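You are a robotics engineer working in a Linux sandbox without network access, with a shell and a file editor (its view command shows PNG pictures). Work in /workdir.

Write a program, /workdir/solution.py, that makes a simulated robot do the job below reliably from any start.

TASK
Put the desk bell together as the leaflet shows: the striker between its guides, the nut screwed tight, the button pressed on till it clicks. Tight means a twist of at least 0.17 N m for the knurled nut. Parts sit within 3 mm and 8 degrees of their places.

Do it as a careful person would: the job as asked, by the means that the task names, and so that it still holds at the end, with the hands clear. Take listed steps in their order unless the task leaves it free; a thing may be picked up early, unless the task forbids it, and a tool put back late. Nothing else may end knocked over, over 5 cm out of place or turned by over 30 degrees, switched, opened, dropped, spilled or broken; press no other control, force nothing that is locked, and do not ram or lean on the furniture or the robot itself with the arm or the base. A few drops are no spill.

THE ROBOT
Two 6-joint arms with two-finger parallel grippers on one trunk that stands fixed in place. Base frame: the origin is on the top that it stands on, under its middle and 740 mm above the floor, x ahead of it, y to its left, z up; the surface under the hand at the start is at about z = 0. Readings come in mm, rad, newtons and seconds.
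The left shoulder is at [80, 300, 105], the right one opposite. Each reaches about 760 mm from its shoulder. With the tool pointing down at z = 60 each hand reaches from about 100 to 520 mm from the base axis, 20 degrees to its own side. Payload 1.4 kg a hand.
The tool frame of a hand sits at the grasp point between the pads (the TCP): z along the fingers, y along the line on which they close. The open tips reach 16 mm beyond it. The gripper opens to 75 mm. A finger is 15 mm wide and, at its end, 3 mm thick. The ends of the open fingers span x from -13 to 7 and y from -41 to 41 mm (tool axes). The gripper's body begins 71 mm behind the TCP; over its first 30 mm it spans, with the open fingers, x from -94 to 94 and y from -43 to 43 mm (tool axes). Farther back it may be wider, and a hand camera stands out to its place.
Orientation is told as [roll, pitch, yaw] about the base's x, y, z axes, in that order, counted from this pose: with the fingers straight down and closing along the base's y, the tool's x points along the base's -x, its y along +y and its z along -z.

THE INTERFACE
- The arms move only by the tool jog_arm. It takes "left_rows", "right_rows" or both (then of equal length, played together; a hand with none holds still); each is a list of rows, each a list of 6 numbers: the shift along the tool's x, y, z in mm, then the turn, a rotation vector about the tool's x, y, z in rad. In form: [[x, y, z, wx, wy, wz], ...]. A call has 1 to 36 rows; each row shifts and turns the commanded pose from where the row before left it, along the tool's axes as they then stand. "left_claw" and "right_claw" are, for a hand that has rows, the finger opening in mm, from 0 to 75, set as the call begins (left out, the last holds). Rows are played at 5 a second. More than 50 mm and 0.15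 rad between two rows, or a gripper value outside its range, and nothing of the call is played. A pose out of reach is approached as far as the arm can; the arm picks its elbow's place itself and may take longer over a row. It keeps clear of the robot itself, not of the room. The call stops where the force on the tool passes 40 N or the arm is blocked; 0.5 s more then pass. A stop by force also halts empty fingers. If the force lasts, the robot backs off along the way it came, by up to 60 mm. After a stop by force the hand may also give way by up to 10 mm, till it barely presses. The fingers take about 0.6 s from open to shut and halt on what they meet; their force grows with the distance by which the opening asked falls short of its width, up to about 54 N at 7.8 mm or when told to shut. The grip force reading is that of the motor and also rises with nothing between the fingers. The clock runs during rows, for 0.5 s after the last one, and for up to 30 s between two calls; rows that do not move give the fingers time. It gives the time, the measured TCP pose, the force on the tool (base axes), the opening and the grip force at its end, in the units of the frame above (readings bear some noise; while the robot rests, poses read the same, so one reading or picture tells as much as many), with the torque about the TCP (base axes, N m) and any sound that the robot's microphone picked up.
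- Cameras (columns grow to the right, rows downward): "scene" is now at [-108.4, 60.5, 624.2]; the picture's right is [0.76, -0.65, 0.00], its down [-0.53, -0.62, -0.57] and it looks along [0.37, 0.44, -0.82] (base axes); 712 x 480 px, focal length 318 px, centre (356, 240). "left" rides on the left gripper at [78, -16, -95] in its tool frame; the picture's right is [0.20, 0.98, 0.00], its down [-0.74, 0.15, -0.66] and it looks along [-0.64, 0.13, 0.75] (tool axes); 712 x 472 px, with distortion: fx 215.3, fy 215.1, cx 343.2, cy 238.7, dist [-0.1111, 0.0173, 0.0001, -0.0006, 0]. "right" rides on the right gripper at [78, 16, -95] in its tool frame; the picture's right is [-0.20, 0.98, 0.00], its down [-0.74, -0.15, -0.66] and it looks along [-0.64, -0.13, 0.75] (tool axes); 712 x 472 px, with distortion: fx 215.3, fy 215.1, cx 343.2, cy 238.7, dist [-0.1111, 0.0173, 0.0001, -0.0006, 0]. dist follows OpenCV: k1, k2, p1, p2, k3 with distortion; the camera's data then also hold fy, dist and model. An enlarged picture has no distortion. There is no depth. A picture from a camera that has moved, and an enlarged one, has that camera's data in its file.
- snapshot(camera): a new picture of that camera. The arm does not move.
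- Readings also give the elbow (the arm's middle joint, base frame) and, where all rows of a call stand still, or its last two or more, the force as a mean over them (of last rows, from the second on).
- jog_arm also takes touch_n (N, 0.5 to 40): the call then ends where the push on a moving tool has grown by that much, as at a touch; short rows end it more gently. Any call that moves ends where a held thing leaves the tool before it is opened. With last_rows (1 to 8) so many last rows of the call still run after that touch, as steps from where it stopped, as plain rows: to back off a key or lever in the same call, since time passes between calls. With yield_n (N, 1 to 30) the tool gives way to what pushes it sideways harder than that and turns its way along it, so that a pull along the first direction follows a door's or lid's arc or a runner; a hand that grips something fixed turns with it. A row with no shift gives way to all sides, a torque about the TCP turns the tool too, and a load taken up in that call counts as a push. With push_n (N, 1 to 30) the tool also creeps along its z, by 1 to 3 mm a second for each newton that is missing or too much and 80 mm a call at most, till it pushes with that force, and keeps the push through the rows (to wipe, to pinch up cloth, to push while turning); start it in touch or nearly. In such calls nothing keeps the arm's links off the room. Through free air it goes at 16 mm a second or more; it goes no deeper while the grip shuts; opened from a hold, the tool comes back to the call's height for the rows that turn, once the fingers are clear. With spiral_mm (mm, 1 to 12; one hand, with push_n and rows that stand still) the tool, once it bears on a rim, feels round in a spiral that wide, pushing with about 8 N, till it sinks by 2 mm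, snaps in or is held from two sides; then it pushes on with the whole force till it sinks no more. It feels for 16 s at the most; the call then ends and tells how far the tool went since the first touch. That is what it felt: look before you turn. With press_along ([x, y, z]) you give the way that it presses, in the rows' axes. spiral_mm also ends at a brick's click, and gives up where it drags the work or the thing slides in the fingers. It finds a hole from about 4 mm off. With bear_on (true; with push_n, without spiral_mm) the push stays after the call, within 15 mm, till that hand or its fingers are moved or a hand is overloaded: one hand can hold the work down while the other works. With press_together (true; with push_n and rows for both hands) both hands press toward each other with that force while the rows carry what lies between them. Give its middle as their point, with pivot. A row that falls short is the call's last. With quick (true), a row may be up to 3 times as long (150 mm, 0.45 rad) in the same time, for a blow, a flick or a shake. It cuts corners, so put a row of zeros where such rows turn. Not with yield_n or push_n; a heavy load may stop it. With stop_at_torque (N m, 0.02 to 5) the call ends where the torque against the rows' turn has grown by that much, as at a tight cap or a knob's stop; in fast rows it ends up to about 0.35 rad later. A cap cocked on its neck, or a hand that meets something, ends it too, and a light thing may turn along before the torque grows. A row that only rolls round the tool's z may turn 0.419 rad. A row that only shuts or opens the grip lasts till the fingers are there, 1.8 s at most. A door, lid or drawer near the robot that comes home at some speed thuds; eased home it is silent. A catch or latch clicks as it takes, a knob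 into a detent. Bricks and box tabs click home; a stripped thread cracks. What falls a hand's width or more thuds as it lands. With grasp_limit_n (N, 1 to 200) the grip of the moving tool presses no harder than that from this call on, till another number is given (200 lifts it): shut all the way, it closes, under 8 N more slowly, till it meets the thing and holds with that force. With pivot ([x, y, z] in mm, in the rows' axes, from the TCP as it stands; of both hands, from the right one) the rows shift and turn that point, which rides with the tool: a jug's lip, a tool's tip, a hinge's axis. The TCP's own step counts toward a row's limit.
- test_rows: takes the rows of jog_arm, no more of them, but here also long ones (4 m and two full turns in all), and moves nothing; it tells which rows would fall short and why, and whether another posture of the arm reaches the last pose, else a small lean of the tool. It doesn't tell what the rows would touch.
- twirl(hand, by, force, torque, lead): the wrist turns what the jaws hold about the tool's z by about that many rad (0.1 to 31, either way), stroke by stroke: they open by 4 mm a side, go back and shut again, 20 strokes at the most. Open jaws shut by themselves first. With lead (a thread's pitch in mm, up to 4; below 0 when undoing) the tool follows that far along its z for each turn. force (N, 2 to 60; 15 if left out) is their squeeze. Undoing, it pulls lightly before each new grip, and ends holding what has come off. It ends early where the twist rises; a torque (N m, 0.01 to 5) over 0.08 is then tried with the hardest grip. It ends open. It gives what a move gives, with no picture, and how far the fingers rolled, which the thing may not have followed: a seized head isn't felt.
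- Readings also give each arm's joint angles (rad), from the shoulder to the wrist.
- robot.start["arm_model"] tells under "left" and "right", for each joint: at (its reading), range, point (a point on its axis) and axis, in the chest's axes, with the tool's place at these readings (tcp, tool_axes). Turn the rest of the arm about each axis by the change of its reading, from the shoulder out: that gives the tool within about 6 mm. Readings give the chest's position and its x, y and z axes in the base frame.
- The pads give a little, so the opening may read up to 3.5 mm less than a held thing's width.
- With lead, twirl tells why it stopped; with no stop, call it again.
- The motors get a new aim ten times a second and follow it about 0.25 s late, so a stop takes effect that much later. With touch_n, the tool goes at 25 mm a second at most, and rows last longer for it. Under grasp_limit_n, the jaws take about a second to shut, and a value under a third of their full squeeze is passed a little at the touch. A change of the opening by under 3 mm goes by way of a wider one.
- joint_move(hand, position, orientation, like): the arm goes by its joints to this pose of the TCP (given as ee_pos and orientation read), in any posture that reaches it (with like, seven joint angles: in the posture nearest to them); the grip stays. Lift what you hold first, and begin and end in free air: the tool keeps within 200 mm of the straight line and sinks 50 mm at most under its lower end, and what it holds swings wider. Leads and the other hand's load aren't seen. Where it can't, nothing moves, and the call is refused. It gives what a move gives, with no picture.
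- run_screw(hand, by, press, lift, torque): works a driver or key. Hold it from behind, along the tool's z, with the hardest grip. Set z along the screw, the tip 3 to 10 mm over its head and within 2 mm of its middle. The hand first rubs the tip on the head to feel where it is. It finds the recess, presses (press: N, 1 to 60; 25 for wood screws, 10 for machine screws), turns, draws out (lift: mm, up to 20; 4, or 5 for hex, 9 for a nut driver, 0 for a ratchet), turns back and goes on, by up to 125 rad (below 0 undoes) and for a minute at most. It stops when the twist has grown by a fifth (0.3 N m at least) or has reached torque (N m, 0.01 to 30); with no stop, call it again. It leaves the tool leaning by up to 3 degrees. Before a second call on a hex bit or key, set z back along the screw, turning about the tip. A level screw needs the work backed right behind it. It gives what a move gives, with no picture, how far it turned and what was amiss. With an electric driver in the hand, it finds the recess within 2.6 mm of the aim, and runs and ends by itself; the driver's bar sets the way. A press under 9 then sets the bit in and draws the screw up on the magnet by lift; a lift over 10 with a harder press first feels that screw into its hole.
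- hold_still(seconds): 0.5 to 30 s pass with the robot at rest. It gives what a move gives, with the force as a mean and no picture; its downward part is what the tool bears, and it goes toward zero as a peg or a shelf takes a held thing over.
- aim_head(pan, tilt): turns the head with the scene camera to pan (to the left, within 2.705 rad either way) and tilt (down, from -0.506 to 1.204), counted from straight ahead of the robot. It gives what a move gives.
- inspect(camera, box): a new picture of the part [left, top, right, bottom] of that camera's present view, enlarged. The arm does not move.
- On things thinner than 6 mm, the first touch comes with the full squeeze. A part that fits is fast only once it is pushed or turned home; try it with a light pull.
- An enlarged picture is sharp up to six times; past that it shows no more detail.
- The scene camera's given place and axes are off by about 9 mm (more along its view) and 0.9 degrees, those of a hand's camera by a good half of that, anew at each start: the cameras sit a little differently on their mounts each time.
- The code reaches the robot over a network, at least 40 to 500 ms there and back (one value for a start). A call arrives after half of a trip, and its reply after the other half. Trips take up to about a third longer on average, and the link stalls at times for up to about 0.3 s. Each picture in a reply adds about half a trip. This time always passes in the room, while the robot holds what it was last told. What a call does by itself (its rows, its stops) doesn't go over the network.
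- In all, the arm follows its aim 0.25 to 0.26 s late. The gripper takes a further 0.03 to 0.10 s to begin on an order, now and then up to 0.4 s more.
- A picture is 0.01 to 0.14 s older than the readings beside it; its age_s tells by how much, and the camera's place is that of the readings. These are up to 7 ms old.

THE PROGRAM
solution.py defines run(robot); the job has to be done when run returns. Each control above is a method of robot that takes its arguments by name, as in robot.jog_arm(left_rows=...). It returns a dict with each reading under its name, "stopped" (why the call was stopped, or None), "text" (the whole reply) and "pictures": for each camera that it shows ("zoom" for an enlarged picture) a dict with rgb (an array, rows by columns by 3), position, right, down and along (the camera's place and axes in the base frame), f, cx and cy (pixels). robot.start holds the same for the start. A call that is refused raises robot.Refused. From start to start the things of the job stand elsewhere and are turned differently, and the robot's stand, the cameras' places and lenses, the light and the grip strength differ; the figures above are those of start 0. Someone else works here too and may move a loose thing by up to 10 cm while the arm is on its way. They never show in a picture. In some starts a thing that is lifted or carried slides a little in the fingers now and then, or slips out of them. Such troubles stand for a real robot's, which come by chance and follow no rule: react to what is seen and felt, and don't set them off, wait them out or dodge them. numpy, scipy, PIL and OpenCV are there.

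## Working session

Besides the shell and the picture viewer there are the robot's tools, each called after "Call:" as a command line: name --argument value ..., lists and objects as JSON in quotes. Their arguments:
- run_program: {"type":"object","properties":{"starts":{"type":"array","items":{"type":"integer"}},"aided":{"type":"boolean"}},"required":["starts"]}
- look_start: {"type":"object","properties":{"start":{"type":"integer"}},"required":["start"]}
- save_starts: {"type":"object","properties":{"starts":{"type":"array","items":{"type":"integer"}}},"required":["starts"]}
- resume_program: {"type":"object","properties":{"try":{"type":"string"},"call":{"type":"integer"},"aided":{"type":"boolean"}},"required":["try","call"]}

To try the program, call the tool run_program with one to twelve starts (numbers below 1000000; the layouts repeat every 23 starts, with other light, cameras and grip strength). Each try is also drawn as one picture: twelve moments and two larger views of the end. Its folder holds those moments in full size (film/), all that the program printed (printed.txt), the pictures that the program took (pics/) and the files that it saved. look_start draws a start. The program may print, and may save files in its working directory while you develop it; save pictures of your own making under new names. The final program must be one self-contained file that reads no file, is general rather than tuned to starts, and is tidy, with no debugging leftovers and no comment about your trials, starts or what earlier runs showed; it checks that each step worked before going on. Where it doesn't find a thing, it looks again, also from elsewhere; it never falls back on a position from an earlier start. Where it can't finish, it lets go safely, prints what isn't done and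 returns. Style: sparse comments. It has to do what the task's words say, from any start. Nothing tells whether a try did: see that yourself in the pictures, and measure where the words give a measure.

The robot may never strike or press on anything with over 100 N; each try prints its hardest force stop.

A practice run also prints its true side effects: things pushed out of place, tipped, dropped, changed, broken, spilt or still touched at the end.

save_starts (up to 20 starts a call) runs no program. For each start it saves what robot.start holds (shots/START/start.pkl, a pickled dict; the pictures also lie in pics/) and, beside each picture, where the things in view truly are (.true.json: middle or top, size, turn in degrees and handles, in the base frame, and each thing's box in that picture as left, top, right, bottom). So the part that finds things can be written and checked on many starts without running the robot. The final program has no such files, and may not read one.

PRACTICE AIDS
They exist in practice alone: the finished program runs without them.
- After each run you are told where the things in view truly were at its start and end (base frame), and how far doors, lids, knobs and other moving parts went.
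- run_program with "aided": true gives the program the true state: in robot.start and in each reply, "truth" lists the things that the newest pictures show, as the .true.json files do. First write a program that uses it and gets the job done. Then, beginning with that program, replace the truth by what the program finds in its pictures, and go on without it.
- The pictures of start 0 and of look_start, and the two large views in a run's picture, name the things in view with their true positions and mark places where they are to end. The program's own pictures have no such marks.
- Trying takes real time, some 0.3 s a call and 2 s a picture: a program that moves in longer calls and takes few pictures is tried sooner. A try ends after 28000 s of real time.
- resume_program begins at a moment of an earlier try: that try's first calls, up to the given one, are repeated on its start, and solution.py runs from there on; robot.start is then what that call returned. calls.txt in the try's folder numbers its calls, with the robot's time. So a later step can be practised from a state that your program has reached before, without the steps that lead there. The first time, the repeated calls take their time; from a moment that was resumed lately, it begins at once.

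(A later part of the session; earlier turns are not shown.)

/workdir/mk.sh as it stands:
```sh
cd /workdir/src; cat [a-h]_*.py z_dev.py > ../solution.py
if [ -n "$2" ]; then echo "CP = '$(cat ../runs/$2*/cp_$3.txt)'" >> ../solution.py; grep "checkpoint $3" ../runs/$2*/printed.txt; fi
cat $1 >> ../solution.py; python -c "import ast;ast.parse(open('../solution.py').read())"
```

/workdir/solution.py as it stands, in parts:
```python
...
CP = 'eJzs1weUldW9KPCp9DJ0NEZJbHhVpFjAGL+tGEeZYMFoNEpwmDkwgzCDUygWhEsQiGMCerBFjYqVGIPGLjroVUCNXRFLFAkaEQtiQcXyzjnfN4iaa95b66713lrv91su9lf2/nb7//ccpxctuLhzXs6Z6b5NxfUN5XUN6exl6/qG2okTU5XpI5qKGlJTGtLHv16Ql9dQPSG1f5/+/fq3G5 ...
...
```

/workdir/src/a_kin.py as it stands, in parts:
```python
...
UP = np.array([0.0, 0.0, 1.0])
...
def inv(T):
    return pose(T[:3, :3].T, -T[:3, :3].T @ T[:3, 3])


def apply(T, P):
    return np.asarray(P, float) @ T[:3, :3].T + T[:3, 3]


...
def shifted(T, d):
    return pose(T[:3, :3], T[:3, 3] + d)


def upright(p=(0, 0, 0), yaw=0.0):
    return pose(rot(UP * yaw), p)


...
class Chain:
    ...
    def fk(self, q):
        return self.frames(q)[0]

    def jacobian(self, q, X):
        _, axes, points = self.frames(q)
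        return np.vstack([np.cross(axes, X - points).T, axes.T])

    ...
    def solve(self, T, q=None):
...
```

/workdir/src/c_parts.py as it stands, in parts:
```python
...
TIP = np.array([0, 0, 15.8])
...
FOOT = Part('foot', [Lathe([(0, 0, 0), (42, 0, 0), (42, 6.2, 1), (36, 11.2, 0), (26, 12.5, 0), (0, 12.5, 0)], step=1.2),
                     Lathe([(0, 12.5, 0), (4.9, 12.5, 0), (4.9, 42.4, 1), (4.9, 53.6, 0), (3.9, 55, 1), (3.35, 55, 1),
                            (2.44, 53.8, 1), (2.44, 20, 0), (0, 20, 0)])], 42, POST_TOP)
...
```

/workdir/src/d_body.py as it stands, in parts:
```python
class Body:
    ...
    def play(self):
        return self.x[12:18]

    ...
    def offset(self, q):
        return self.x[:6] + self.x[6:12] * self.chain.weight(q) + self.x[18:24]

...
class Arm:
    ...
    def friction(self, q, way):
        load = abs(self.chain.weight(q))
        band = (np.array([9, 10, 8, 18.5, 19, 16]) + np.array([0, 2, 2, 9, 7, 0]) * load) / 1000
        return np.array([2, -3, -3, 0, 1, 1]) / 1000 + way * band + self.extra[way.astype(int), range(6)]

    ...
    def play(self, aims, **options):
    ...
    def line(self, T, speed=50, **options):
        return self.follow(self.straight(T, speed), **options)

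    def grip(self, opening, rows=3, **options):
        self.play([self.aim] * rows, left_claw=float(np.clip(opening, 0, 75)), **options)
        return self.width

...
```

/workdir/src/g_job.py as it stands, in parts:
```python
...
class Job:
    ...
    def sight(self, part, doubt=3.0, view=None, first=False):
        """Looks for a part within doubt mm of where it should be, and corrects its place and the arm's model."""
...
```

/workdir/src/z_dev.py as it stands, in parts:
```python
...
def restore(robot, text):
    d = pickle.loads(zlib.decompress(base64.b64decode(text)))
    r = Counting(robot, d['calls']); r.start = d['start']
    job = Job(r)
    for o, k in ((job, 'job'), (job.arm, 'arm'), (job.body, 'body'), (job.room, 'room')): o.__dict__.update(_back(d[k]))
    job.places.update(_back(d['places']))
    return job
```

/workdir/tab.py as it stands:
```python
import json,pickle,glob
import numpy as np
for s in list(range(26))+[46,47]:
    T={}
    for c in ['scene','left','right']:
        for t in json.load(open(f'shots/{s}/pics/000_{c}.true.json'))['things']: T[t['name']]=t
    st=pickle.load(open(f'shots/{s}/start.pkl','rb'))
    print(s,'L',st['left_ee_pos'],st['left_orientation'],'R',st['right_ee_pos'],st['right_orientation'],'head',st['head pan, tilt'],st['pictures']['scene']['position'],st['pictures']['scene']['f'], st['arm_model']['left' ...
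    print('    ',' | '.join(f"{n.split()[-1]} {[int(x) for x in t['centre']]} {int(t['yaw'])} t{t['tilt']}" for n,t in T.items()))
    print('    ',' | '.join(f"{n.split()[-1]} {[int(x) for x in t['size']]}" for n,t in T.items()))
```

```bash
cd /workdir && python tab.py | head -90 | cut -c1-520; cat runs/016*/printed.txt | cut -c1-260 | head -80
```

```text
0 L [399.8, 292.2, 129.2] [-0.019, -0.003, 0.005] R [304.9, -248.0, 301.9] [0.347, -0.997, -0.19] head [0.866, 0.958] [-108.4   60.5  624.2] 317.7 [60.0, 300.0, -40.9] [60.0, -300.0, -40.9]
     foot [376, 316, 28] -31 t0 | striker [333, 417, 8] 178 t0 | spacer [422, 439, 11] 176 t0 | washer [515, 464, 16] -131 t0 | gong [199, 180, 14] 120 t0 | plunger [581, 539, 36] -131 t2 | nut [257, 392, 5] -163 t0 | button [155, 297, 6] 129 t0 | leaflet [563, 111, 133] -135 t0 | board [548, 502, 13] -131 t0
     foot [84, 84, 55] | striker [33, 17, 15] | spacer [17, 16, 22] | washer [22, 21, 4] | gong [58, 58, 28] | plunger [9, 9, 55] | nut [25, 24, 10] | button [16, 16, 12] | leaflet [420, 193, 265] | board [150, 60, 26]
1 L [186.9, 628.2, 112.1] [-0.007, 0.009, 0.023] R [304.1, -247.6, 303.2] [0.353, -0.997, -0.195] head [0.817, 0.998] [-107.4   55.9  621.1] 270.7 [60.0, 300.0, -40.9] [60.0, -300.0, -40.9]
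     foot [280, 373, 28] -81 t0 | striker [419, 412, 8] 60 t0 | spacer [530, 391, 11] -171 t0 | gong [242, 221, 14] 153 t0 | plunger [578, 538, 36] -152 t2 | nut [311, 278, 5] -50 t0 | button [144, 317, 6] -152 t0 | board [534, 515, 13] -152 t0
     foot [84, 84, 55] | striker [33, 17, 15] | spacer [17, 16, 22] | gong [58, 58, 28] | plunger [9, 9, 55] | nut [25, 24, 10] | button [16, 16, 12] | board [150, 60, 26]
2 L [157.2, 537.9, 132.3] [-0.012, 0.019, 0.014] R [303.2, -248.6, 303.3] [0.347, -1.0, -0.192] head [0.874, 0.918] [-107.2   63.   627.5] 354.4 [60.0, 300.0, -40.9] [60.0, -300.0, -40.9]
     foot [413, 333, 28] 160 t0 | striker [418, 502, 8] -34 t0 | spacer [273, 352, 11] 157 t0 | washer [490, 439, 16] -155 t0 | gong [307, 270, 14] -77 t0 | plunger [581, 480, 36] -155 t2 | nut [230, 397, 5] -108 t0 | button [128, 243, 6] -107 t0 | board [536, 460, 13] -155 t0
     foot [84, 84, 55] | striker [33, 17, 15] | spacer [17, 16, 22] | washer [22, 21, 4] | gong [58, 58, 28] | plunger [9, 9, 55] | nut [25, 24, 10] | button [16, 16, 12] | board [150, 60, 26]
3 L [187.1, 626.2, 106.5] [-0.015, 0.009, 0.021] R [302.9, -243.6, 301.8] [0.373, -0.988, -0.192] head [1.007, 0.911] [-115.8   69.9  628. ] 344.3 [60.0, 300.0, -40.9] [60.0, -300.0, -40.9]
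     foot [350, 391, 28] -56 t0 | striker [315, 533, 8] -163 t0 | spacer [429, 475, 11] 80 t0 | washer [512, 432, 16] -124 t0 | gong [239, 451, 14] 44 t0 | plunger [568, 514, 36] -124 t2 | nut [269, 256, 5] -170 t0 | button [171, 179, 6] 106 t0 | board [540, 473, 13] -124 t0
     foot [84, 84, 55] | striker [33, 17, 15] | spacer [17, 16, 22] | washer [22, 21, 4] | gong [58, 58, 28] | plunger [9, 9, 55] | nut [25, 24, 10] | button [16, 16, 12] | board [150, 60, 26]
4 L [400.4, 291.8, 125.3] [-0.021, -0.005, 0.007] R [304.3, -248.1, 301.9] [0.345, -0.995, -0.19] head [0.391, 1.005] [-89.6  29.  620.5] 273.2 [60.0, 300.0, -40.9] [60.0, -300.0, -40.9]
     foot [406, 314, 28] 146 t0 | striker [445, 419, 8] -57 t0 | spacer [330, 610, 11] 2 t0 | gong [266, 244, 14] -13 t0 | nut [224, 367, 5] 73 t0 | button [109, 219, 6] 23 t0 | leaflet [631, 203, 133] -133 t0 | board [557, 476, 13] -118 t0
     foot [84, 84, 55] | striker [33, 17, 15] | spacer [17, 16, 22] | gong [58, 58, 28] | nut [25, 24, 10] | button [16, 16, 12] | leaflet [420, 193, 265] | board [150, 60, 26]
5 L [157.6, 536.3, 138.0] [-0.016, 0.016, 0.017] R [303.9, -248.1, 302.7] [0.351, -0.995, -0.197] head [0.291, 1.04] [-89.6  21.2 617.9] 352.2 [60.0, 300.0, -40.9] [60.0, -300.0, -40.9]
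     foot [257, 363, 28] -12 t0 | striker [418, 524, 8] 160 t0 | spacer [468, 331, 11] -111 t0 | washer [541, 447, 16] -112 t0 | gong [394, 283, 14] -27 t0 | plunger [578, 539, 36] -112 t2 | nut [209, 231, 5] -144 t0 | button [137, 335, 6] 11 t0 | board [559, 494, 13] -112 t0
     foot [84, 84, 55] | striker [33, 17, 15] | spacer [17, 16, 22] | washer [22, 21, 4] | gong [58, 58, 28] | plunger [9, 9, 55] | nut [25, 24, 10] | button [16, 16, 12] | board [150, 60, 26]
6 L [398.4, 291.9, 135.9] [-0.021, 0.002, 0.007] R [303.7, -247.7, 302.3] [0.353, -0.991, -0.195] head [0.63, 0.96] [-95.8  46.8 624.2] 364.3 [60.0, 300.0, -40.9] [60.0, -300.0, -40.9]
     foot [262, 364, 28] 149 t0 | striker [441, 408, 8] 125 t0 | spacer [336, 428, 11] -52 t0 | washer [478, 504, 16] -102 t0 | gong [416, 307, 14] 150 t0 | plunger [500, 601, 36] -102 t2 | nut [300, 237, 5] -137 t0 | button [154, 204, 6] -72 t0 | leaflet [553, 121, 133] -132 t0 | board [488, 553, 13] -102 t0
     foot [84, 84, 55] | striker [33, 17, 15] | spacer [17, 16, 22] | washer [22, 21, 4] | gong [58, 58, 28] | plunger [9, 9, 55] | nut [25, 24, 10] | button [16, 16, 12] | leaflet [420, 193, 265] | board [150, 60, 26]
7 L [398.3, 291.7, 131.2] [-0.024, 0.003, 0.004] R [302.7, -243.6, 302.5] [0.375, -0.991, -0.192] head [0.637, 1.026] [-100.1   44.4  618.9] 340.8 [60.0, 300.0, -40.9] [60.0, -300.0, -40.9]
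     foot [290, 346, 28] -85 t0 | striker [271, 460, 8] 160 t0 | spacer [484, 540, 11] -20 t0 | washer [441, 347, 16] -118 t0 | gong [238, 207, 14] 8 t0 | plunger [488, 434, 36] -118 t2 | nut [171, 108, 5] -104 t0 | button [162, 189, 6] -135 t0 | board [464, 391, 13] -118 t0 | leaflet [490, 101, 133] -125 t0
     foot [84, 84, 55] | striker [33, 17, 15] | spacer [17, 16, 22] | washer [22, 21, 4] | gong [58, 58, 28] | plunger [9, 9, 55] | nut [25, 24, 10] | button [16, 16, 12] | board [150, 60, 26] | leaflet [420, 193, 265]
8 L [399.5, 292.5, 130.5] [-0.017, 0.0, 0.005] R [302.4, -243.8, 303.4] [0.377, -0.993, -0.196] head [0.923, 1.014] [-114.5   60.2  619.9] 271.7 [60.0, 300.0, -40.9] [60.0, -300.0, -40.9]
     foot [221, 127, 28] 98 t0 | striker [299, 369, 8] 177 t0 | spacer [363, 449, 11] -25 t0 | washer [310, 279, 16] -153 t0 | gong [148, 241, 14] 55 t0 | plunger [398, 325, 36] -153 t2 | nut [115, 70, 5] 23 t0 | button [-8, 249, 6] -35 t0 | board [354, 302, 13] -153 t0 | leaflet [357, -45, 133] -147 t0
     foot [84, 84, 55] | striker [33, 17, 15] | spacer [17, 16, 22] | washer [22, 21, 4] | gong [58, 58, 28] | plunger [9, 9, 55] | nut [25, 24, 10] | button [16, 16, 12] | board [150, 60, 26] | leaflet [420, 193, 265]
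9 L [399.9, 291.8, 128.4] [-0.021, -0.002, 0.007] R [297.1, -248.1, 283.1] [0.344, -0.914, -0.206] head [0.178, 0.997] [-84.4  13.6 621.2] 325.9 [60.0, 300.0, -40.9] [60.0, -300.0, -40.9]
     foot [200, 138, 28] 132 t0 | spacer [318, 335, 11] -152 t0 | washer [384, 278, 16] -132 t0 | gong [287, 236, 14] -117 t0 | plunger [450, 352, 36] -132 t2 | nut [147, 216, 5] -34 t0 | button [107, 28, 6] 168 t0 | board [417, 315, 13] -132 t0 | leaflet [368, -33, 133] -138 t0
     foot [84, 84, 55] | spacer [17, 16, 22] | washer [22, 21, 4] | gong [58, 58, 28] | plunger [9, 9, 55] | nut [25, 24, 10] | button [16, 16, 12] | board [150, 60, 26] | leaflet [420, 193, 265]
10 L [398.1, 292.4, 140.1] [-0.021, 0.002, 0.009] R [304.2, -247.3, 301.5] [0.354, -0.991, -0.195] head [0.22, 1.037] [-88.   16.  618.2] 360.6 [60.0, 300.0, -40.9] [60.0, -300.0, -40.9]
     foot [235, 174, 28] -118 t0 | striker [172, 316, 8] -123 t0 | spacer [140, 221, 11] 76 t0 | washer [412, 274, 16] -108 t0 | gong [170, 70, 14] -14 t0 | plunger [442, 368, 36] -108 t2 | nut [80, 136, 5] 11 t0 | button [23, 166, 6] -121 t0 | board [427, 321, 13] -108 t0 | leaflet [445, 30, 133] -123 t0
     foot [84, 84, 55] | striker [33, 17, 15] | spacer [17, 16, 22] | washer [22, 21, 4] | gong [58, 58, 28] | plunger [9, 9, 55] | nut [25, 24, 10] | button [16, 16, 12] | board [150, 60, 26] | leaflet [420, 193, 265]
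11 L [157.5, 535.5, 125.8] [-0.019, 0.016, 0.016] R [302.8, -243.2, 302.2] [0.379, -0.988, -0.194] head [0.421, 0.789] [-77.6  36.7 638.7] 269.2 [60.0, 300.0, -40.9] [60.0, -300.0, -40.9]
     foot [421, 333, 28] -166 t0 | striker [278, 403, 8] -177 t0 | spacer [422, 522, 11] -174 t0 | gong [289, 193, 14] 55 t0 | nut [212, 389, 5] -33 t0 | button [166, 196, 6] -71 t0 | leaflet [470, 96, 133] -129 t0 | board [577, 440, 13] -168 t0
     foot [84, 84, 55] | striker [33, 17, 15] | spacer [17, 16, 22] | gong [58, 58, 28] | nut [25, 24, 10] | button [16, 16, 12] | leaflet [420, 193, 265] | board [150, 60, 26]
12 L [157.7, 536.8, 135.3] [-0.016, 0.016, 0.016] R [305.0, -247.5, 301.9] [0.365, -0.991, -0.213] head [0.435, 0.983] [-89.4  32.8 622.4] 330.6 [60.0, 300.0, -40.9] [60.0, -300.0, -40.9]
     foot [285, 145, 28] 62 t0 | striker [249, 495, 8] 167 t0 | spacer [583, 450, 11] 129 t0 | washer [384, 399, 16] -129 t0 | gong [259, 322, 14] 5 t0 | plunger [447, 476, 36] -129 t2 | nut [151, 196, 5] -159 t0 | button [101, 123, 6] 105 t0 | board [416, 438, 13] -129 t0 | leaflet [485, 40, 133] -139 t0
     foot [84, 84, 55] | striker [33, 17, 15] | spacer [17, 16, 22] | washer [22, 21, 4] | gong [58, 58, 28] | plunger [9, 9, 55] | nut [25, 24, 10] | button [16, 16, 12] | board [150, 60, 26] | leaflet [420, 193, 265]
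13 L [186.0, 626.6, 106.4] [-0.014, 0.014, 0.021] R [303.4, -243.1, 302.7] [0.377, -0.991, -0.192] head [0.969, 1.058] [-119.1   59.6  616.7] 296.1 [60.0, 300.0, -40.9] [60.0, -300.0, -40.9]
     foot [229, 451, 28] 60 t0 | striker [348, 485, 8] -7 t0 | spacer [418, 269, 11] -23 t0 | washer [445, 533, 16] -103 t0 | gong [372, 354, 14] -14 t0 | plunger [468, 630, 36] -103 t2 | nut [229, 332, 5] 110 t0 | button [190, 258, 6] 109 t0 | board [456, 582, 13] -103 t0
     foot [84, 84, 55] | striker [33, 17, 15] | spacer [17, 16, 22] | washer [22, 21, 4] | gong [58, 58, 28] | plunger [9, 9, 55] | nut [25, 24, 10] | button [16, 16, 12] | board [150, 60, 26]
14 L [306.1, 293.3, 120.2] [-0.019, 0.002, 0.009] R [398.7, -292.4, 125.5] [0.019, 0.007, -0.009] head [0.616, 1.18] [-109.2   36.   608.5] 300.5 [60.0, 300.0, -40.9] [60.0, -300.0, -40.9]
     foot [112, 118, 28] -159 t0 | striker [1, 240, 8] 149 t0 | spacer [103, 468, 11] 17 t0 | washer [244, 266, 16] -74 t0 | gong [224, 23, 14] 39 t0 | plunger [217, 362, 36] -74 t2 | nut [143, 23, 5] 119 t0 | button [101, -37, 6] 113 t0 | leaflet [436, 237, 133] -101 t0 | board [230, 315, 13] -74 t0 | hood [215, -550, 40] -90 t0 | cassette [95, -540, 14] -90 t0
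     foot [84, 84, 55] | striker [33, 17, 15] | spacer [17, 16, 22] | washer [22, 21, 4] | gong [58, 58, 28] | plunger [9, 9, 55] | nut [25, 24, 10] | button [16, 16, 12] | leaflet [420, 193, 265] | board [150, 60, 26] | hood [146, 86, 80] | cassette [130, 58, 28]
15 L [398.5, 291.7, 115.0] [-0.023, 0.004, 0.007] R [304.0, -247.3, 301.5] [0.351, -0.99, -0.192] head [0.375, 0.998] [-88.7  28.1 621.2] 291.2 [60.0, 300.0, -40.9] [60.0, -300.0, -40.9]
     foot [343, 260, 28] -42 t0 | striker [214, 327, 8] -77 t0 | spacer [321, 358, 11] 49 t0 | washer [444, 340, 16] -118 t0 | gong [170, 142, 14] 120 t0 | plunger [492, 428, 36] -118 t2 | nut [226, 255, 5] -114 t0 | button [70, 99, 6] 84 t0 | board [468, 384, 13] -118 t0 | leaflet [547, 172, 133] -131 t0
     foot [84, 84, 55] | striker [33, 17, 15] | spacer [17, 16, 22] | washer [22, 21, 4] | gong [58, 58, 28] | plunger [9, 9, 55] | nut [25, 24, 10] | button [16, 16, 12] | board [150, 60, 26] | leaflet [420, 193, 265]
16 L [399.7, 292.4, 111.3] [-0.017, -0.002, 0.009] R [304.6, -247.5, 302.4] [0.353, -0.995, -0.194] head [0.188, 1.025] [-86.6  14.1 619.2] 358.9 [60.0, 300.0, -40.9] [60.0, -300.0, -40.9]
     foot [423, 288, 28] 134 t0 | striker [326, 339, 8] -80 t0 | spacer [410, 406, 11] 54 t0 | washer [523, 378, 16] -121 t0 | gong [281, 100, 14] -28 t0 | nut [258, 337, 5] 150 t0 | button [120, 234, 6] 64 t0 | board [548, 420, 13] -121 t0 | leaflet [524, 91, 133] -127 t0
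     foot [84, 84, 55] | striker [33, 17, 15] | spacer [17, 16, 22] | washer [22, 21, 4] | gong [58, 58, 28] | nut [25, 24, 10] | button [16, 16, 12] | board [150, 60, 26] | leaflet [420, 193, 265]
17 L [157.1, 537.0, 124.3] [-0.014, 0.021, 0.014] R [304.6, -246.5, 302.9] [0.358, -0.997, -0.195] head [0.611, 0.791] [-86.2  51.7 638.5] 310.0 [60.0, 300.0, -40.9] [60.0, -300.0, -40.9]
     foot [363, 373, 28] 7 t0 | striker [251, 495, 8] -136 t0 | spacer [320, 581, 11] 171 t0 | washer [456, 446, 16] -152 t0 | gong [298, 224, 14] 15 t0 | nut [257, 400, 5] -118 t0 | button [278, 316, 6] -167 t0 | board [500, 470, 13] -152 t0
     foot [84, 84, 55] | striker [33, 17, 15] | spacer [17, 16, 22] | washer [22, 21, 4] | gong [58, 58, 28] | nut [25, 24, 10] | button [16, 16, 12] | board [150, 60, 26]
18 L [400.4, 292.8, 125.0] [-0.018, -0.007, 0.005] R [304.5, -245.6, 303.9] [0.363, -0.997, -0.196] head [0.525, 0.887] [-86.9  42.3 630.1] 293.8 [60.0, 300.0, -40.9] [60.0, -300.0, -40.9]
     foot [284, 239, 28] -50 t0 | striker [174, 290, 8] -14 t0 | spacer [333, 399, 11] -106 t0 | washer [376, 315, 16] -140 t0 | gong [187, 137, 14] 99 t0 | plunger [453, 379, 36] -140 t2 | nut [120, 212, 5] 175 t0 | button [104, 120, 6] 22 t0 | board [415, 347, 13] -140 t0 | leaflet [504, 59, 133] -130 t0
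     foot [84, 84, 55] | striker [33, 17, 15] | spacer [17, 16, 22] | washer [22, 21, 4] | gong [58, 58, 28] | plunger [9, 9, 55] | nut [25, 24, 10] | button [16, 16, 12] | board [150, 60, 26] | leaflet [420, 193, 265]
19 L [158.9, 537.8, 138.1] [-0.016, 0.011, 0.015] R [304.7, -246.8, 302.6] [0.356, -0.996, -0.195] head [0.513, 0.881] [-86.2  41.5 630.6] 302.1 [60.0, 300.0, -40.9] [60.0, -300.0, -40.9]
     foot [388, 360, 28] 60 t0 | striker [292, 490, 8] -35 t0 | spacer [202, 369, 11] 25 t0 | washer [551, 398, 16] -137 t0 | gong [342, 260, 14] -44 t0 | plunger [625, 465, 36] -137 t2 | nut [279, 387, 5] 124 t0 | button [123, 390, 6] -112 t0
     foot [84, 84, 55] | striker [33, 17, 15] | spacer [17, 16, 22] | washer [22, 21, 4] | gong [58, 58, 28] | plunger [9, 9, 55] | nut [25, 24, 10] | button [16, 16, 12]
20 L [400.4, 293.1, 124.4] [-0.015, -0.004, 0.01] R [304.2, -247.7, 300.9] [0.347, -0.989, -0.19] head [0.862, 0.993] [-109.9   58.5  621.4] 294.7 [60.0, 300.0, -40.9] [60.0, -300.0, -40.9]
     foot [273, 225, 28] -17 t0 | washer [398, 291, 16] -135 t0 | gong [250, 92, 14] -46 t0 | plunger [468, 361, 36] -135 t2 | nut [116, 151, 5] -142 t0 | button [201, 153, 6] -126 t0 | board [433, 327, 13] -135 t0 | leaflet [520, 99, 133] -135 t0
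     foot [84, 84, 55] | washer [22, 21, 4] | gong [58, 58, 28] | plunger [9, 9, 55] | nut [25, 24, 10] | button [16, 16, 12] | board [150, 60, 26] | leaflet [420, 193, 265]
21 L [157.7, 537.2, 128.7] [-0.017, 0.016, 0.014] R [304.2, -247.1, 301.3] [0.356, -0.99, -0.197] head [0.913, 0.794] [-105.    71.1  638.1] 278.3 [60.0, 300.0, -40.9] [60.0, -300.0, -40.9]
     foot [311, 268, 28] 136 t0 | striker [356, 585, 8] -26 t0 | spacer [264, 363, 11] -169 t0 | washer [471, 441, 16] -143 t0 | gong [330, 452, 14] 163 t0 | plunger [551, 501, 36] -143 t2 | nut [355, 347, 5] 81 t0 | button [195, 292, 6] -112 t0 | board [511, 471, 13] -143 t0
     foot [84, 84, 55] | striker [33, 17, 15] | spacer [17, 16, 22] | washer [22, 21, 4] | gong [58, 58, 28] | plunger [9, 9, 55] | nut [25, 24, 10] | button [16, 16, 12] | board [150, 60, 26]
22 L [157.1, 535.8, 123.8] [-0.021, 0.018, 0.014] R [304.4, -247.7, 303.1] [0.353, -0.998, -0.195] head [0.679, 0.761] [-86.5  59.2 638.5] 278.4 [60.0, 300.0, -40.9] [60.0, -300.0, -40.9]
     foot [430, 633, 28] 26 t0 | striker [342, 380, 8] 75 t0 | spacer [261, 423, 11] 35 t0 | gong [270, 297, 14] 64 t0 | nut [230, 161, 5] -53 t0 | button [291, 180, 6] -136 t0 | board [519, 378, 13] -123 t0
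     foot [84, 84, 55] | striker [33, 17, 15] | spacer [17, 16, 22] | gong [58, 58, 28] | nut [25, 24, 10] | button [16, 16, 12] | board [150, 60, 26]
23 L [400.1, 292.3, 129.1] [-0.019, -0.004, 0.005] R [305.0, -248.0, 302.2] [0.347, -0.997, -0.19] head [0.878, 0.841] [-104.2   67.   634. ] 310.0 [60.0, 300.0, -40.9] [60.0, -300.0, -40.9]
     foot [376, 316, 28] -31 t0 | striker [333, 417, 8] 178 t0 | spacer [422, 439, 11] 176 t0 | washer [515, 464, 16] -131 t0 | gong [199, 180, 14] 120 t0 | plunger [581, 539, 36] -131 t2 | nut [257, 392, 5] -163 t0 | button [155, 297, 6] 129 t0 | leaflet [563, 111, 133] -135 t0 | board [548, 502, 13] -131 t0
     foot [84, 84, 55] | striker [33, 17, 15] | spacer [17, 16, 22] | washer [22, 21, 4] | gong [58, 58, 28] | plunger [9, 9, 55] | nut [25, 24, 10] | button [16, 16, 12] | leaflet [420, 193, 265] | board [150, 60, 26]
24 L [187.0, 628.4, 111.9] [-0.007, 0.009, 0.023] R [304.2, -247.7, 303.1] [0.352, -0.997, -0.196] head [0.225, 0.74] [-69.6  20.7 643.2] 267.6 [60.0, 300.0, -40.9] [60.0, -300.0, -40.9]
     foot [280, 373, 28] -81 t0 | striker [419, 412, 8] 60 t0 | spacer [530, 391, 11] -171 t0 | gong [242, 221, 14] 153 t0 | nut [311, 278, 5] -50 t0 | button [144, 317, 6] -152 t0 | board [534, 515, 13] -152 t0
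     foot [84, 84, 55] | striker [33, 17, 15] | spacer [17, 16, 22] | gong [58, 58, 28] | nut [25, 24, 10] | button [16, 16, 12] | board [150, 60, 26]
25 L [157.4, 537.7, 132.2] [-0.012, 0.019, 0.014] R [303.1, -248.5, 303.2] [0.347, -1.0, -0.192] head [0.52, 0.909] [-88.2  41.1 628.2] 367.4 [60.0, 300.0, -40.9] [60.0, -300.0, -40.9]
     foot [413, 333, 28] 160 t0 | striker [418, 502, 8] -34 t0 | spacer [273, 352, 11] 157 t0 | washer [490, 439, 16] -155 t0 | gong [307, 270, 14] -77 t0 | plunger [581, 480, 36] -155 t2 | nut [230, 397, 5] -108 t0 | button [128, 243, 6] -107 t0 | board [536, 460, 13] -155 t0
     foot [84, 84, 55] | striker [33, 17, 15] | spacer [17, 16, 22] | washer [22, 21, 4] | gong [58, 58, 28] | plunger [9, 9, 55] | nut [25, 24, 10] | button [16, 16, 12] | board [150, 60, 26]
46 L [400.0, 292.3, 129.2] [-0.019, -0.003, 0.005] R [305.0, -248.1, 302.1] [0.347, -0.997, -0.191] head [0.298, 0.805] [-74.7  26.3 637.3] 283.1 [60.0, 300.0, -40.9] [60.0, -300.0, -40.9]
     foot [376, 316, 28] -31 t0 | striker [333, 417, 8] 178 t0 | spacer [422, 439, 11] 176 t0 | washer [515, 464, 16] -131 t0 | gong [199, 180, 14] 120 t0 | plunger [581, 539, 36] -131 t2 | nut [257, 392, 5] -163 t0 | button [155, 297, 6] 129 t0 | leaflet [563, 111, 133] -135 t0 | board [548, 502, 13] -131 t0
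     foot [84, 84, 55] | striker [33, 17, 15] | spacer [17, 16, 22] | washer [22, 21, 4] | gong [58, 58, 28] | plunger [9, 9, 55] | nut [25, 24, 10] | button [16, 16, 12] | leaflet [420, 193, 265] | board [150, 60, 26]
47 L [187.1, 628.3, 111.7] [-0.007, 0.009, 0.023] R [304.2, -247.6, 303.2] [0.353, -0.998, -0.195] head [0.717, 0.927] [-98.4  53.6 626.7] 350.2 [60.0, 300.0, -40.9] [60.0, -300.0, -40.9]
     foot [280, 373, 28] -81 t0 | striker [419, 412, 8] 60 t0 | spacer [530, 391, 11] -171 t0 | washer [490, 491, 16] -152 t0 | gong [242, 221, 14] 153 t0 | nut [311, 278, 5] -50 t0 | button [144, 317, 6] -152 t0 | board [534, 515, 13] -152 t0
     foot [84, 84, 55] | striker [33, 17, 15] | spacer [17, 16, 22] | washer [22, 21, 4] | gong [58, 58, 28] | nut [25, 24, 10] | button [16, 16, 12] | board [150, 60, 26]
 268.8 [1] foot 0.524 True [378.17 318.21   0.12] -31.664 moved [-0.3   1.4   0.12] sur 10.980 scale 1.003
 268.8 [2] nut 0.791 [ 0.68 -0.48 50.04] [-0.44  0.4 ] height 48.994
turned -3.4723470934174383 lag [ 5.21  3.25  0.75 19.5  13.97 -0.55] wrench [ 0.71 -1.4   0.35  0.4   0.38  0.04] [0.04, 0.09, 0.07] [3.9, -0.7, 1.6] []
  off [ 4.95 -5.27  0.48]
 278.4 [3] foot 0.584 True [382.77 312.79  -0.05] -31.664 moved [ 4.6  -5.42 -0.17] sur 3.313 scale 0.999
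 278.4 [4] nut 0.744 [ 0.2  -0.06 48.52] [ 0.18 -0.41] height 48.810
 286.3 [5] foot 0.564 True [384.08 311.83  -0.17] -31.664 moved [ 1.31 -0.96 -0.11] sur 10.937 scale 1.000
 286.3 [6] nut 0.778 [ 0.18  0.08 49.12] [-0.54  0.12] height 49.044
  back [-0.74 -1.9   0.33] 1.7564521976613328
  back [-0.03 -0.25 -0.11]
checkpoint s0 after call 206
  width 24.1 6.6
turned -3.596647765059606 lag [ -7.08  -0.85   3.33  -3.16  -0.97 -17.86] wrench [-1.24  2.46 -0.86 -0.43 -0.37 -0.24] [0.06, -0.07, 0.06] [3.8, -0.3, 1.6] []
  off [-0.33 -1.06  0.14]
 300.8 [7] foot 0.582 True [383.61 311.53  -0.17] -31.664 moved [-0.47 -0.3  -0.01] sur 13.079 scale 0.999
 300.8 [8] nut 0.739 [ 0.05  0.34 47.64] [ 0.04 -0.29] height 47.347
 308.6 [9] foot 0.565 True [384.01 311.29  -0.21] -31.664 moved [ 0.4  -0.24 -0.04] sur 6.156 scale 1.001
 308.6 [10] nut 0.774 [ 0.1   0.16 48.48] [-0.39  0.1 ] height 48.528
  back [-0.58 -0.58  0.98] 1.7393653994988931
  back [ 0.05 -0.26  1.04]
checkpoint s1 after call 213
  width 24.5 6.6
turned -3.5745556790184776 lag [ -2.32   1.09   2.13  -1.14   3.06 -14.41] wrench [-0.35  1.07 -0.63 -0.14 -0.11 -0.16] [-0.05, -0.01, 0.06] [3.2, -0.8, 0.9] []
  off [ 0.01 -2.18  0.53]
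 321.0 [11] foot 0.562 True [383.8  311.21  -0.21] -31.664 moved [-0.21 -0.08  0.01] sur 6.607 scale 1.000
 321.0 [12] nut 0.707 [ 0.24 -0.01 47.24] [ 0.06 -0.39] height 47.509
 328.7 [13] foot 0.524 True [384.36 311.06  -0.24] -31.664 moved [ 0.56 -0.15 -0.03] sur 15.083 scale 1.003
 328.7 [14] nut 0.777 [ 0.32  0.01 48.14] [-0.42 -0.03] height 47.808
  back [-1.93 -1.74 -0.63] 1.7339454019458354
  back [-0.45 -0.52 -0.65]
checkpoint s2 after call 220
  width 24.5 6.6
turned -3.550744248400929 lag [  0.5   -2.03   5.78  -8.85 -17.55 -13.13] wrench [-2.74  0.54 -1.59 -0.24 -0.78 -0.25] [0.01, -0.11, 0.07] [3.1, -0.1, 1.8] []
  off [-1.29 -1.4   0.3 ]
 341.3 [15] foot 0.544 True [384.08 311.06  -0.24] -31.664 moved [-0.28 -0.   -0.  ] sur 14.887 scale 1.000
 341.3 [16] nut 0.715 [ 0.13 -0.02 46.65] [ 0.  -0.4] height 46.837
 349.2 [17] foot 0.521 True [384.5  310.99  -0.28] -31.664 moved [ 0.42 -0.06 -0.04] sur 23.074 scale 1.003
 349.2 [18] nut 0.817 [ 0.48 -0.1  47.42] [-0.53 -0.03] height 46.850
  back [-2.43 -0.47 -0.54] 1.7485496252890282
  back [-0.06  0.64 -0.88]
checkpoint s3 after call 227
  width 24.1 6.4
turned -3.5541437038800257 lag [ -6.77  -1.81   4.69  -3.13  12.89 -18.  ] wrench [-2.02  2.47 -1.11 -0.29 -0.58 -0.28] [0.04, -0.1, 0.05] [2.4, -0.4, 2.4] []
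  off [-0.74 -0.54  0.36]
 361.6 [19] foot 0.575 True [384.51 311.02  -0.29] -31.664 moved [ 0.02  0.03 -0.01] sur 2.178 scale 1.000
 361.6 [20] nut 0.750 [ 0.15 -0.11 46.07] [ 0.04 -0.38] height 46.365
 369.3 [21] foot 0.523 True [384.7  310.99  -0.33] -31.664 moved [ 0.19 -0.04 -0.04] sur 9.298 scale 1.000
 369.3 [22] nut 0.773 [ 0.18  0.08 46.42] [-0.48 -0.02] height 46.311
  back [-1.93 -1.08  0.69] 1.7426647059296267
  back [ 0.17 -0.42  0.33]
checkpoint s4 after call 234
  width 24.5 6.6
turned -3.5462070534095407 lag [ -5.34   0.59   0.4    1.01  12.69 -10.09] wrench [ 0.21  1.63 -0.1  -0.16  0.04 -0.1 ] [0.03, -0.06, 0.04] [4.1, 0.2, 1.5] []
  off [-0.22  0.78  0.09]
 381.6 [23] foot 0.581 True [384.82 311.    -0.33] -31.664 moved [0.12 0.02 0.  ] sur 2.512 scale 1.002
 381.6 [24] nut 0.745 [ 0.11 -0.11 45.41] [ 0.03 -0.26] height 45.666
 389.5 [25] foot 0.566 True [384.91 311.01  -0.34] -31.664 moved [ 0.09  0.   -0.02] sur 6.252 scale 1.001
 389.5 [26] nut 0.769 [ 0.2   0.25 45.78] [-0.5   0.06] height 45.767
  back [-1.68 -1.14 -0.47] 1.749698759386707
  back [-0.49 -0.46 -0.55]
checkpoint s5 after call 241
  width 24.1 6.7
turned -3.568001569901682 lag [-6.36 -2.37  3.52  5.6   7.9  -9.86] wrench [-1.72  2.07 -0.44 -0.28 -0.4  -0.18] [0.0, -0.01, 0.08] [4.0, -0.3, 0.5] []
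  off [1.81 1.12 0.54]
 402.2 [27] foot 0.612 True [385.22 310.88  -0.35] -31.664 moved [ 0.31 -0.12 -0.01] sur 10.209 scale 1.001
 402.2 [28] nut 0.741 [ 0.23 -0.02 44.16] [ 0.16 -0.11] height 44.401
 409.9 [29] foot 0.579 True [385.39 310.88  -0.37] -31.664 moved [ 0.18 -0.01 -0.01] sur 6.512 scale 1.000
 409.9 [30] nut 0.782 [ 0.36  0.14 44.94] [-0.37  0.09] height 44.650
  back [-1.16 -0.33  0.71] 1.7501230238161332
  back [-0.34  0.34  0.46]
checkpoint s6 after call 248
  width 24.5 6.5
turned -3.5769311609716405 lag [ -7.15   3.96   0.73  -0.02  14.15 -22.25] wrench [ 1.14  2.37 -0.47 -0.25  0.25 -0.19] [-0.01, -0.05, 0.13] [3.2, 0.5, 1.2] []
  off [ 0.3  -3.85  0.81]
 422.3 [31] foot 0.533 True [384.89 310.87  -0.38] -31.664 moved [-0.5  -0.01 -0.01] sur 25.015 scale 0.993
 422.3 [32] nut 0.759 [ 0.12 -0.04 44.43] [ 0.13 -0.28] height 44.617
 430.0 [33] foot 0.473 True [386.05 307.88  -0.02] -31.664 moved [ 1.16 -2.99  0.35] sur 0.978 scale 0.999
 430.0 [34] nut 0.760 [-0.34 -0.06 44.59] [-0.5   0.04] height 45.051
  back [-0.57  2.01 -0.82] 1.747706642348765
  back [-0.01  1.06 -0.57]
```

View /workdir/start0/pics/000_scene.png

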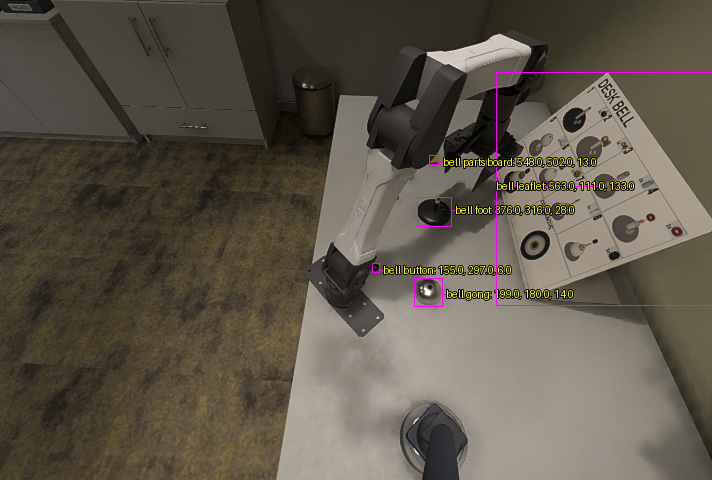

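```bash
cd /workdir && ls runs/016*/ | grep -v '^o0' | head -40; tail -25 runs/016*/printed.txt | cut -c1-260; tail -12 runs/016*/calls.txt | cut -c1-300; ls runs
```

```text
calls.txt
cp_s0.txt
cp_s1.txt
cp_s2.txt
cp_s3.txt
cp_s4.txt
cp_s5.txt
cp_s6.txt
cp_s7.txt
cp_s8.txt
film
film.png
fits.pkl
pics
printed.txt
solution.py
 409.9 [30] nut 0.782 [ 0.36  0.14 44.94] [-0.37  0.09] height 44.650
  back [-1.16 -0.33  0.71] 1.7501230238161332
  back [-0.34  0.34  0.46]
checkpoint s6 after call 248
  width 24.5 6.5
turned -3.5769311609716405 lag [ -7.15   3.96   0.73  -0.02  14.15 -22.25] wrench [ 1.14  2.37 -0.47 -0.25  0.25 -0.19] [-0.01, -0.05, 0.13] [3.2, 0.5, 1.2] []
  off [ 0.3  -3.85  0.81]
 422.3 [31] foot 0.533 True [384.89 310.87  -0.38] -31.664 moved [-0.5  -0.01 -0.01] sur 25.015 scale 0.993
 422.3 [32] nut 0.759 [ 0.12 -0.04 44.43] [ 0.13 -0.28] height 44.617
 430.0 [33] foot 0.473 True [386.05 307.88  -0.02] -31.664 moved [ 1.16 -2.99  0.35] sur 0.978 scale 0.999
 430.0 [34] nut 0.760 [-0.34 -0.06 44.59] [-0.5   0.04] height 45.051
  back [-0.57  2.01 -0.82] 1.747706642348765
  back [-0.01  1.06 -0.57]
checkpoint s7 after call 257
  width 24.5 6.9
turned -3.5902586884073773 lag [ -7.94   2.3   -0.73   3.61  11.76 -10.11] wrench [ 1.23  2.15  0.14 -0.26  0.31 -0.06] [-0.06, -0.01, 0.09] [4.9, -0.7, 2.4] []
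  off [0.46 0.27 0.73]
 445.0 [35] foot 0.530 True [384.93 305.76   0.01] -31.664 moved [-1.12 -2.12  0.03] sur 28.758 scale 0.994
 445.0 [36] nut 0.767 [ 0.3  -0.62 43.61] [ 0.16 -0.28] height 44.573
 452.9 [37] foot 0.559 True [385.93 304.71   0.  ] -31.664 moved [ 1.   -1.05 -0.01] sur 25.677 scale 1.000
 452.9 [38] nut 0.779 [ 0.27 -1.21 44.04] [-0.28 -0.  ] height 42.968
  back [-0.12 -0.65 -1.95] 1.7645610987341955
  back [-0.12 -0.65 -1.95]
checkpoint s8 after call 263
  width 23.8 6.8
253 430.0 s jog_arm
254 430.2 s inspect
255 431.9 s jog_arm
256 433.0 s jog_arm
257 434.0 s jog_arm
258 436.7 s jog_arm
259 443.6 s jog_arm
260 445.0 s jog_arm
261 445.1 s inspect
262 452.9 s jog_arm
263 453.1 s inspect
264 456.5 s jog_arm
002_start1
004_start0
005_start0
006_start0
006_start2
007_start0
008_start0
008_start23
009_start0
009_start23
010_start0
011_start14
011_start19
012_start0
013_start0
014_start0
015_start0
016_start0
```

```bash
cd /workdir && cat > src/t3.py <<'EOF'
KP = np.array([80, 80, 80, 10, 10, 10.])
REC = []
def rec(job, tag):
    arm = job.arm
    r = arm.reply
    W = np.r_[r['left_wrist_force'], r['left_ft_torque']]
    J = arm.chain.jacobian(arm.q, arm.chain.fk(arm.q)[:3, 3]); J[:3] /= 1000
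    REC.append((tag, arm.q, arm.aim, W, J))
    pickle.dump(REC, open('rec.pkl', 'wb'))
    print(tag, 'J6 %.3f' % arm.q[5], 'lag', (arm.aim - arm.q) * 1000, 'W', W, 'tau', J.T @ W, 'z %.1f' % apply(arm.tool, TIP)[2], 'w', arm.width, r['left_gripper_force'], r['stopped'], [l for l in arm.heard.split('\n') if 'sound' in l or 'hear' in l])
def run(robot):
    job = restore(robot, CP)
    arm = job.arm
    job.held = None
    rec(job, 'start')
    arm.grip(0, 6, grasp_limit_n=35)
    rec(job, 'grip')
    print(arm.heard)
    A, F = arm.tool, upright(job.places[FOOT][:3, 3])
    X = F[:3, 3] + 50 * UP
    def extra(links, force):
        J = arm.chain.jacobian(links, X); J[:3] /= 1000
        return J.T @ np.array([0, 0, -force, 0, 0, 0]) / KP
    base = arm.aim
    for f in (3, 6, 9, 12, 15):
        arm.play([base + extra(arm.links, f)] * 2)
        rec(job, 'push %d' % f)
    q0, l0 = arm.q, arm.links
    for k in range(1, 16):
        path = [job.chain.solve(F @ upright(yaw=-0.1 * (k - s)) @ inv(F) @ A) for s in (0.7, 0.35, 0)]
        way = np.sign(path[-1] - path[0]) * (abs(path[-1] - path[0]) > 0.002)
        aims = [p - arm.body.offset(p) + arm.friction(p, way) + extra(p, 15) for p in path]
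        arm.play(aims)
        rec(job, 'turn %d' % k)
        if abs(arm.reply['left_ft_torque'][2]) > 0.5:
            break
    arm.play([arm.q] * 2)
    rec(job, 'relax')
    arm.grip(40, 3)
    rec(job, 'open')
    arm.line(shifted(arm.tool, 30 * UP))
    job.sight(FOOT, 8)
EOF
sh mk.sh t3.py 016 s6
```

```text
checkpoint s6 after call 248
```

Call:
resume_program --try "016_start0" --call 248

```text
start 0: the program ran to its end; ended at 442 s after 25 calls; force stops 0; side effects: none; picture: runs/017_start0/film.png
truly, at the start (base frame, mm): bell foot middle [376.0, 316.0, 28.0], turned -31.0 degrees; bell striker middle [333.0, 417.0, 8.0], turned 178.0 degrees; bell spacer middle [422.0, 439.0, 11.0], turned 176.0 degrees; fibre washer middle [515.0, 464.0, 16.0], turned -131.0 degrees; bell gong middle [199.0, 180.0, 14.0], turned 120.0 degrees; bell plunger middle [581.0, 539.0, 36.0], turned -131.0 degrees; knurled nut middle [257.0, 392.0, 5.0], turned -163.0 degrees; bell button middle [155.0, 297.0, 6.0], turned 129.0 degrees; bell leaflet middle [563.0, 111.0, 133.0], turned -135.0 degrees; bell parts board middle [548.0, 502.0, 13.0], turned -131.0 degrees
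truly, at the end (base frame, mm): bell foot middle [381.0, 308.0, 28.0], turned -87.0 degrees; bell gong middle [380.0, 308.0, 31.0], turned -160.0 degrees; bell plunger middle [581.0, 540.0, 36.0], turned -131.0 degrees; knurled nut middle [381.0, 308.0, 50.0], turned -109.0 degrees; bell button middle [155.0, 297.0, 6.0], turned 129.0 degrees; bell leaflet middle [563.0, 111.0, 133.0], turned -135.0 degrees; bell parts board middle [548.0, 502.0, 13.0], turned -131.0 degrees
 [  1.93  65.81  32.45  -6.5   59.06 -21.37] W [-2.4  -1.2  12.9   0.05 -0.02  0.07] tau [ 0.3  -3.78 -2.2   0.81 -0.65 -0.05] z 43.3 w 23.8 32.5 None []
turn 5 J6 1.277 lag [  6.59  65.76  31.96 -11.02  57.17 -15.26] W [-3.3   0.8  12.5   0.02 -0.26  0.08] tau [-0.36 -3.87 -2.12  0.76 -0.33 -0.09] z 43.3 w 23.8 32.3 None []
turn 6 J6 1.186 lag [  7.91  65.08  32.08 -17.8   55.5  -19.83] W [-2.9  -0.2  13.5   0.01  0.    0.09] tau [-0.04 -3.92 -2.11  1.03 -0.51 -0.05] z 43.2 w 23.8 32.3 None []
turn 7 J6 1.091 lag [  7.82  65.56  31.33 -22.75  52.89 -18.86] W [-4.5   0.1  11.8   0.07 -0.1   0.11] tau [-0.17 -3.45 -1.35  1.3  -0.29 -0.09] z 43.2 w 23.8 32.3 None []
turn 8 J6 0.994 lag [  8.42  61.81  35.25 -31.49  51.22 -15.1 ] W [-4.8   0.5  12.2   0.02 -0.3   0.08] tau [-0.27 -3.75 -1.51  1.23 -0.28 -0.14] z 43.1 w 23.8 32.0 None []
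turn 9 J6 0.909 lag [  8.73  64.4   31.68 -33.8   46.88 -22.82] W [-2.9  -1.4  12.1   0.02  0.03  0.1 ] tau [ 0.33 -3.47 -1.62  1.2  -0.57  0.01] z 43.1 w 23.8 32.9 None []
turn 10 J6 0.815 lag [  8.1   63.78  33.07 -39.08  42.12 -20.45] W [-4.1   1.7  11.3   0.01 -0.11  0.11] tau [-0.68 -3.33 -1.32  1.26 -0.01 -0.09] z 43.2 w 23.8 32.5 None []
turn 11 J6 0.723 lag [  8.46  60.7   36.83 -46.94  38.32 -19.01] W [-3.8   0.3  11.8   0.02 -0.13  0.09] tau [-0.21 -3.51 -1.45  1.27 -0.22 -0.06] z 43.2 w 23.8 32.7 None []
turn 12 J6 0.639 lag [  9.44  61.91  34.92 -49.14  34.6  -25.06] W [-3.7  -1.   11.8  -0.01 -0.07  0.14] tau [ 0.16 -3.44 -1.35  1.37 -0.44  0.05] z 43.2 w 23.8 32.7 None []
turn 13 J6 0.549 lag [  9.78  57.74  40.06 -57.48  30.86 -24.65] W [-1.9   0.4  11.8   0.05  0.08  0.11] tau [-0.25 -3.39 -1.74  1.09 -0.13  0.04] z 43.2 w 23.8 32.3 None []
turn 14 J6 0.457 lag [  9.13  59.45  37.65 -79.16  25.65 -22.41] W [-3.2  -0.1  12.7   0.04  0.07  0.11] tau [-0.1  -3.61 -1.52  1.46 -0.19  0.04] z 43.1 w 23.8 31.9 None []
turn 15 J6 0.369 lag [  9.13  63.68  32.43 -75.95  20.21 -23.53] W [-4.    1.3  12.7   0.01  0.07  0.14] tau [-0.58 -3.57 -1.31  1.64  0.06  0.01] z 43.1 w 23.8 32.3 None []
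relax J6 0.365 lag [ 0.04  2.37  1.3  -3.91  2.07  4.05] W [-2.3   0.1   0.4  -0.02 -0.06  0.03] tau [-0.08 -0.08  0.52  0.51  0.01 -0.02] z 43.9 w 23.8 32.2 None []
open J6 0.365 lag [ 0.87  2.79  1.52 -3.85  3.91  4.87] W [-2.6   0.3  -0.3   0.   -0.03 -0.01] tau [-0.1   0.17  0.77  0.57  0.09 -0.07] z 44.1 w 39.8 0.0 None []
 441.5 [1] foot 0.575 True [385.09 310.85  -0.38] -31.664 moved [-0.3  -0.03 -0.01] sur 12.869 scale 1.001
```

```bash
cd /workdir && head -32 runs/017*/printed.txt | cut -c1-260
```

```text
start J6 1.774 lag [ 0.74 -3.95 -0.52 -3.26 -0.   -9.36] W [-3.2  -0.7  -1.4   0.03 -0.01  0.07] tau [ 0.13  0.55  1.32  0.78  0.06 -0.07] z 44.8 w 36.7 0.1 None []
grip J6 1.768 lag [ 1.81 -3.37 -1.98 -1.04  1.65 -3.26] W [-3.1   0.4   0.4  -0.05 -0.05  0.05] tau [-0.2  -0.03  0.77  0.68  0.07 -0.07] z 44.7 w 23.8 31.9 None []
time: 414.0
left_ee_pos: [383.6, 307.0, 60.6]
left_orientation: [0.018, 0.004, 1.927]
left_wrist_force: [-3.1, 0.4, 0.4]
left_mean force: [-2.79, -0.28, -0.13]
left_ft_torque: [-0.05, -0.05, 0.05]
left_grip_width: 23.8
left_gripper_force: 31.9
left_joint angles: [-0.159, 0.197, 0.0, 1.866, 1.094, 1.566, 1.768]
left_elbow: [131.0, 310.9, 364.1]
right_ee_pos: [304.9, -248.1, 301.7]
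right_orientation: [0.346, -0.995, -0.19]
right_wrist_force: [-0.8, -0.1, 0.4]
right_mean force: [-0.06, -0.05, 0.03]
right_ft_torque: [0.01, 0.03, -0.04]
right_grip_width: 75.1
right_gripper_force: 0.0
right_joint angles: [0.131, -0.646, 0.0, 1.84, 0.918, 1.497, 0.173]
right_elbow: [-77.9, -318.2, 315.9]
left joints allow a turn about the tool's z of: [4.014, -0.175]
chest position: [-0.2, 0.1, 104.9]
chest axes: [[1.0, 0.0, 0.0], [0.0, 1.0, 0.0], [0.0, 0.0, 1.0]]
head pan, tilt: [0.866, 0.958]
push 3 J6 1.768 lag [ 2.95  7.29  7.81  0.71 12.46 -3.15] W [-0.1   0.1   0.4  -0.06  0.01  0.04] tau [-0.07 -0.1  -0.05  0.04 -0.06  0.04] z 44.6 w 23.8 32.4 None []
push 6 J6 1.769 lag [ 1.16 18.66 15.86  3.97 21.43 -4.  ] W [-2.2  -0.1   2.1  -0.06  0.05  0.01] tau [ 0.01 -0.47  0.2   0.58 -0.1  -0.08] z 44.3 w 23.8 32.2 None []
push 9 J6 1.770 lag [ 0.38 28.2  27.    3.76 32.09 -4.84] W [-0.5  -0.6   7.3  -0.08  0.07  0.  ] tau [ 0.19 -2.09 -1.55  0.19 -0.47 -0.04] z 44.1 w 23.8 32.0 None []
push 12 J6 1.769 lag [ 0.95 40.06 34.68  6.17 43.37 -4.18] W [-2.2   0.    8.5  -0.06  0.04  0.  ] tau [-0.02 -2.41 -1.4   0.54 -0.36 -0.1 ] z 44.0 w 23.8 32.3 None []
push 15 J6 1.768 lag [ 1.62 50.71 44.92  6.25 56.71 -3.49] W [-1.4   0.7  10.7  -0.03  0.03  0.03] tau [-0.27 -3.12 -2.23  0.3  -0.33 -0.03] z 44.0 w 23.8 31.9 None []
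turn 1 J6 1.666 lag [  0.96  61.07  42.14   2.36  54.93 -12.67] W [-4.4  -0.3  13.2   0.   -0.34  0.08] tau [-0.02 -4.1  -2.16  0.79 -0.55 -0.13] z 43.7 w 23.8 32.8 None []
turn 2 J6 1.566 lag [  0.96  60.82  42.12  -3.62  55.18 -12.69] W [-3.6  -1.5  13.3   0.11 -0.18  0.07] tau [ 0.39 -4.01 -2.17  0.85 -0.65 -0.12] z 43.7 w 23.8 32.4 None []
```

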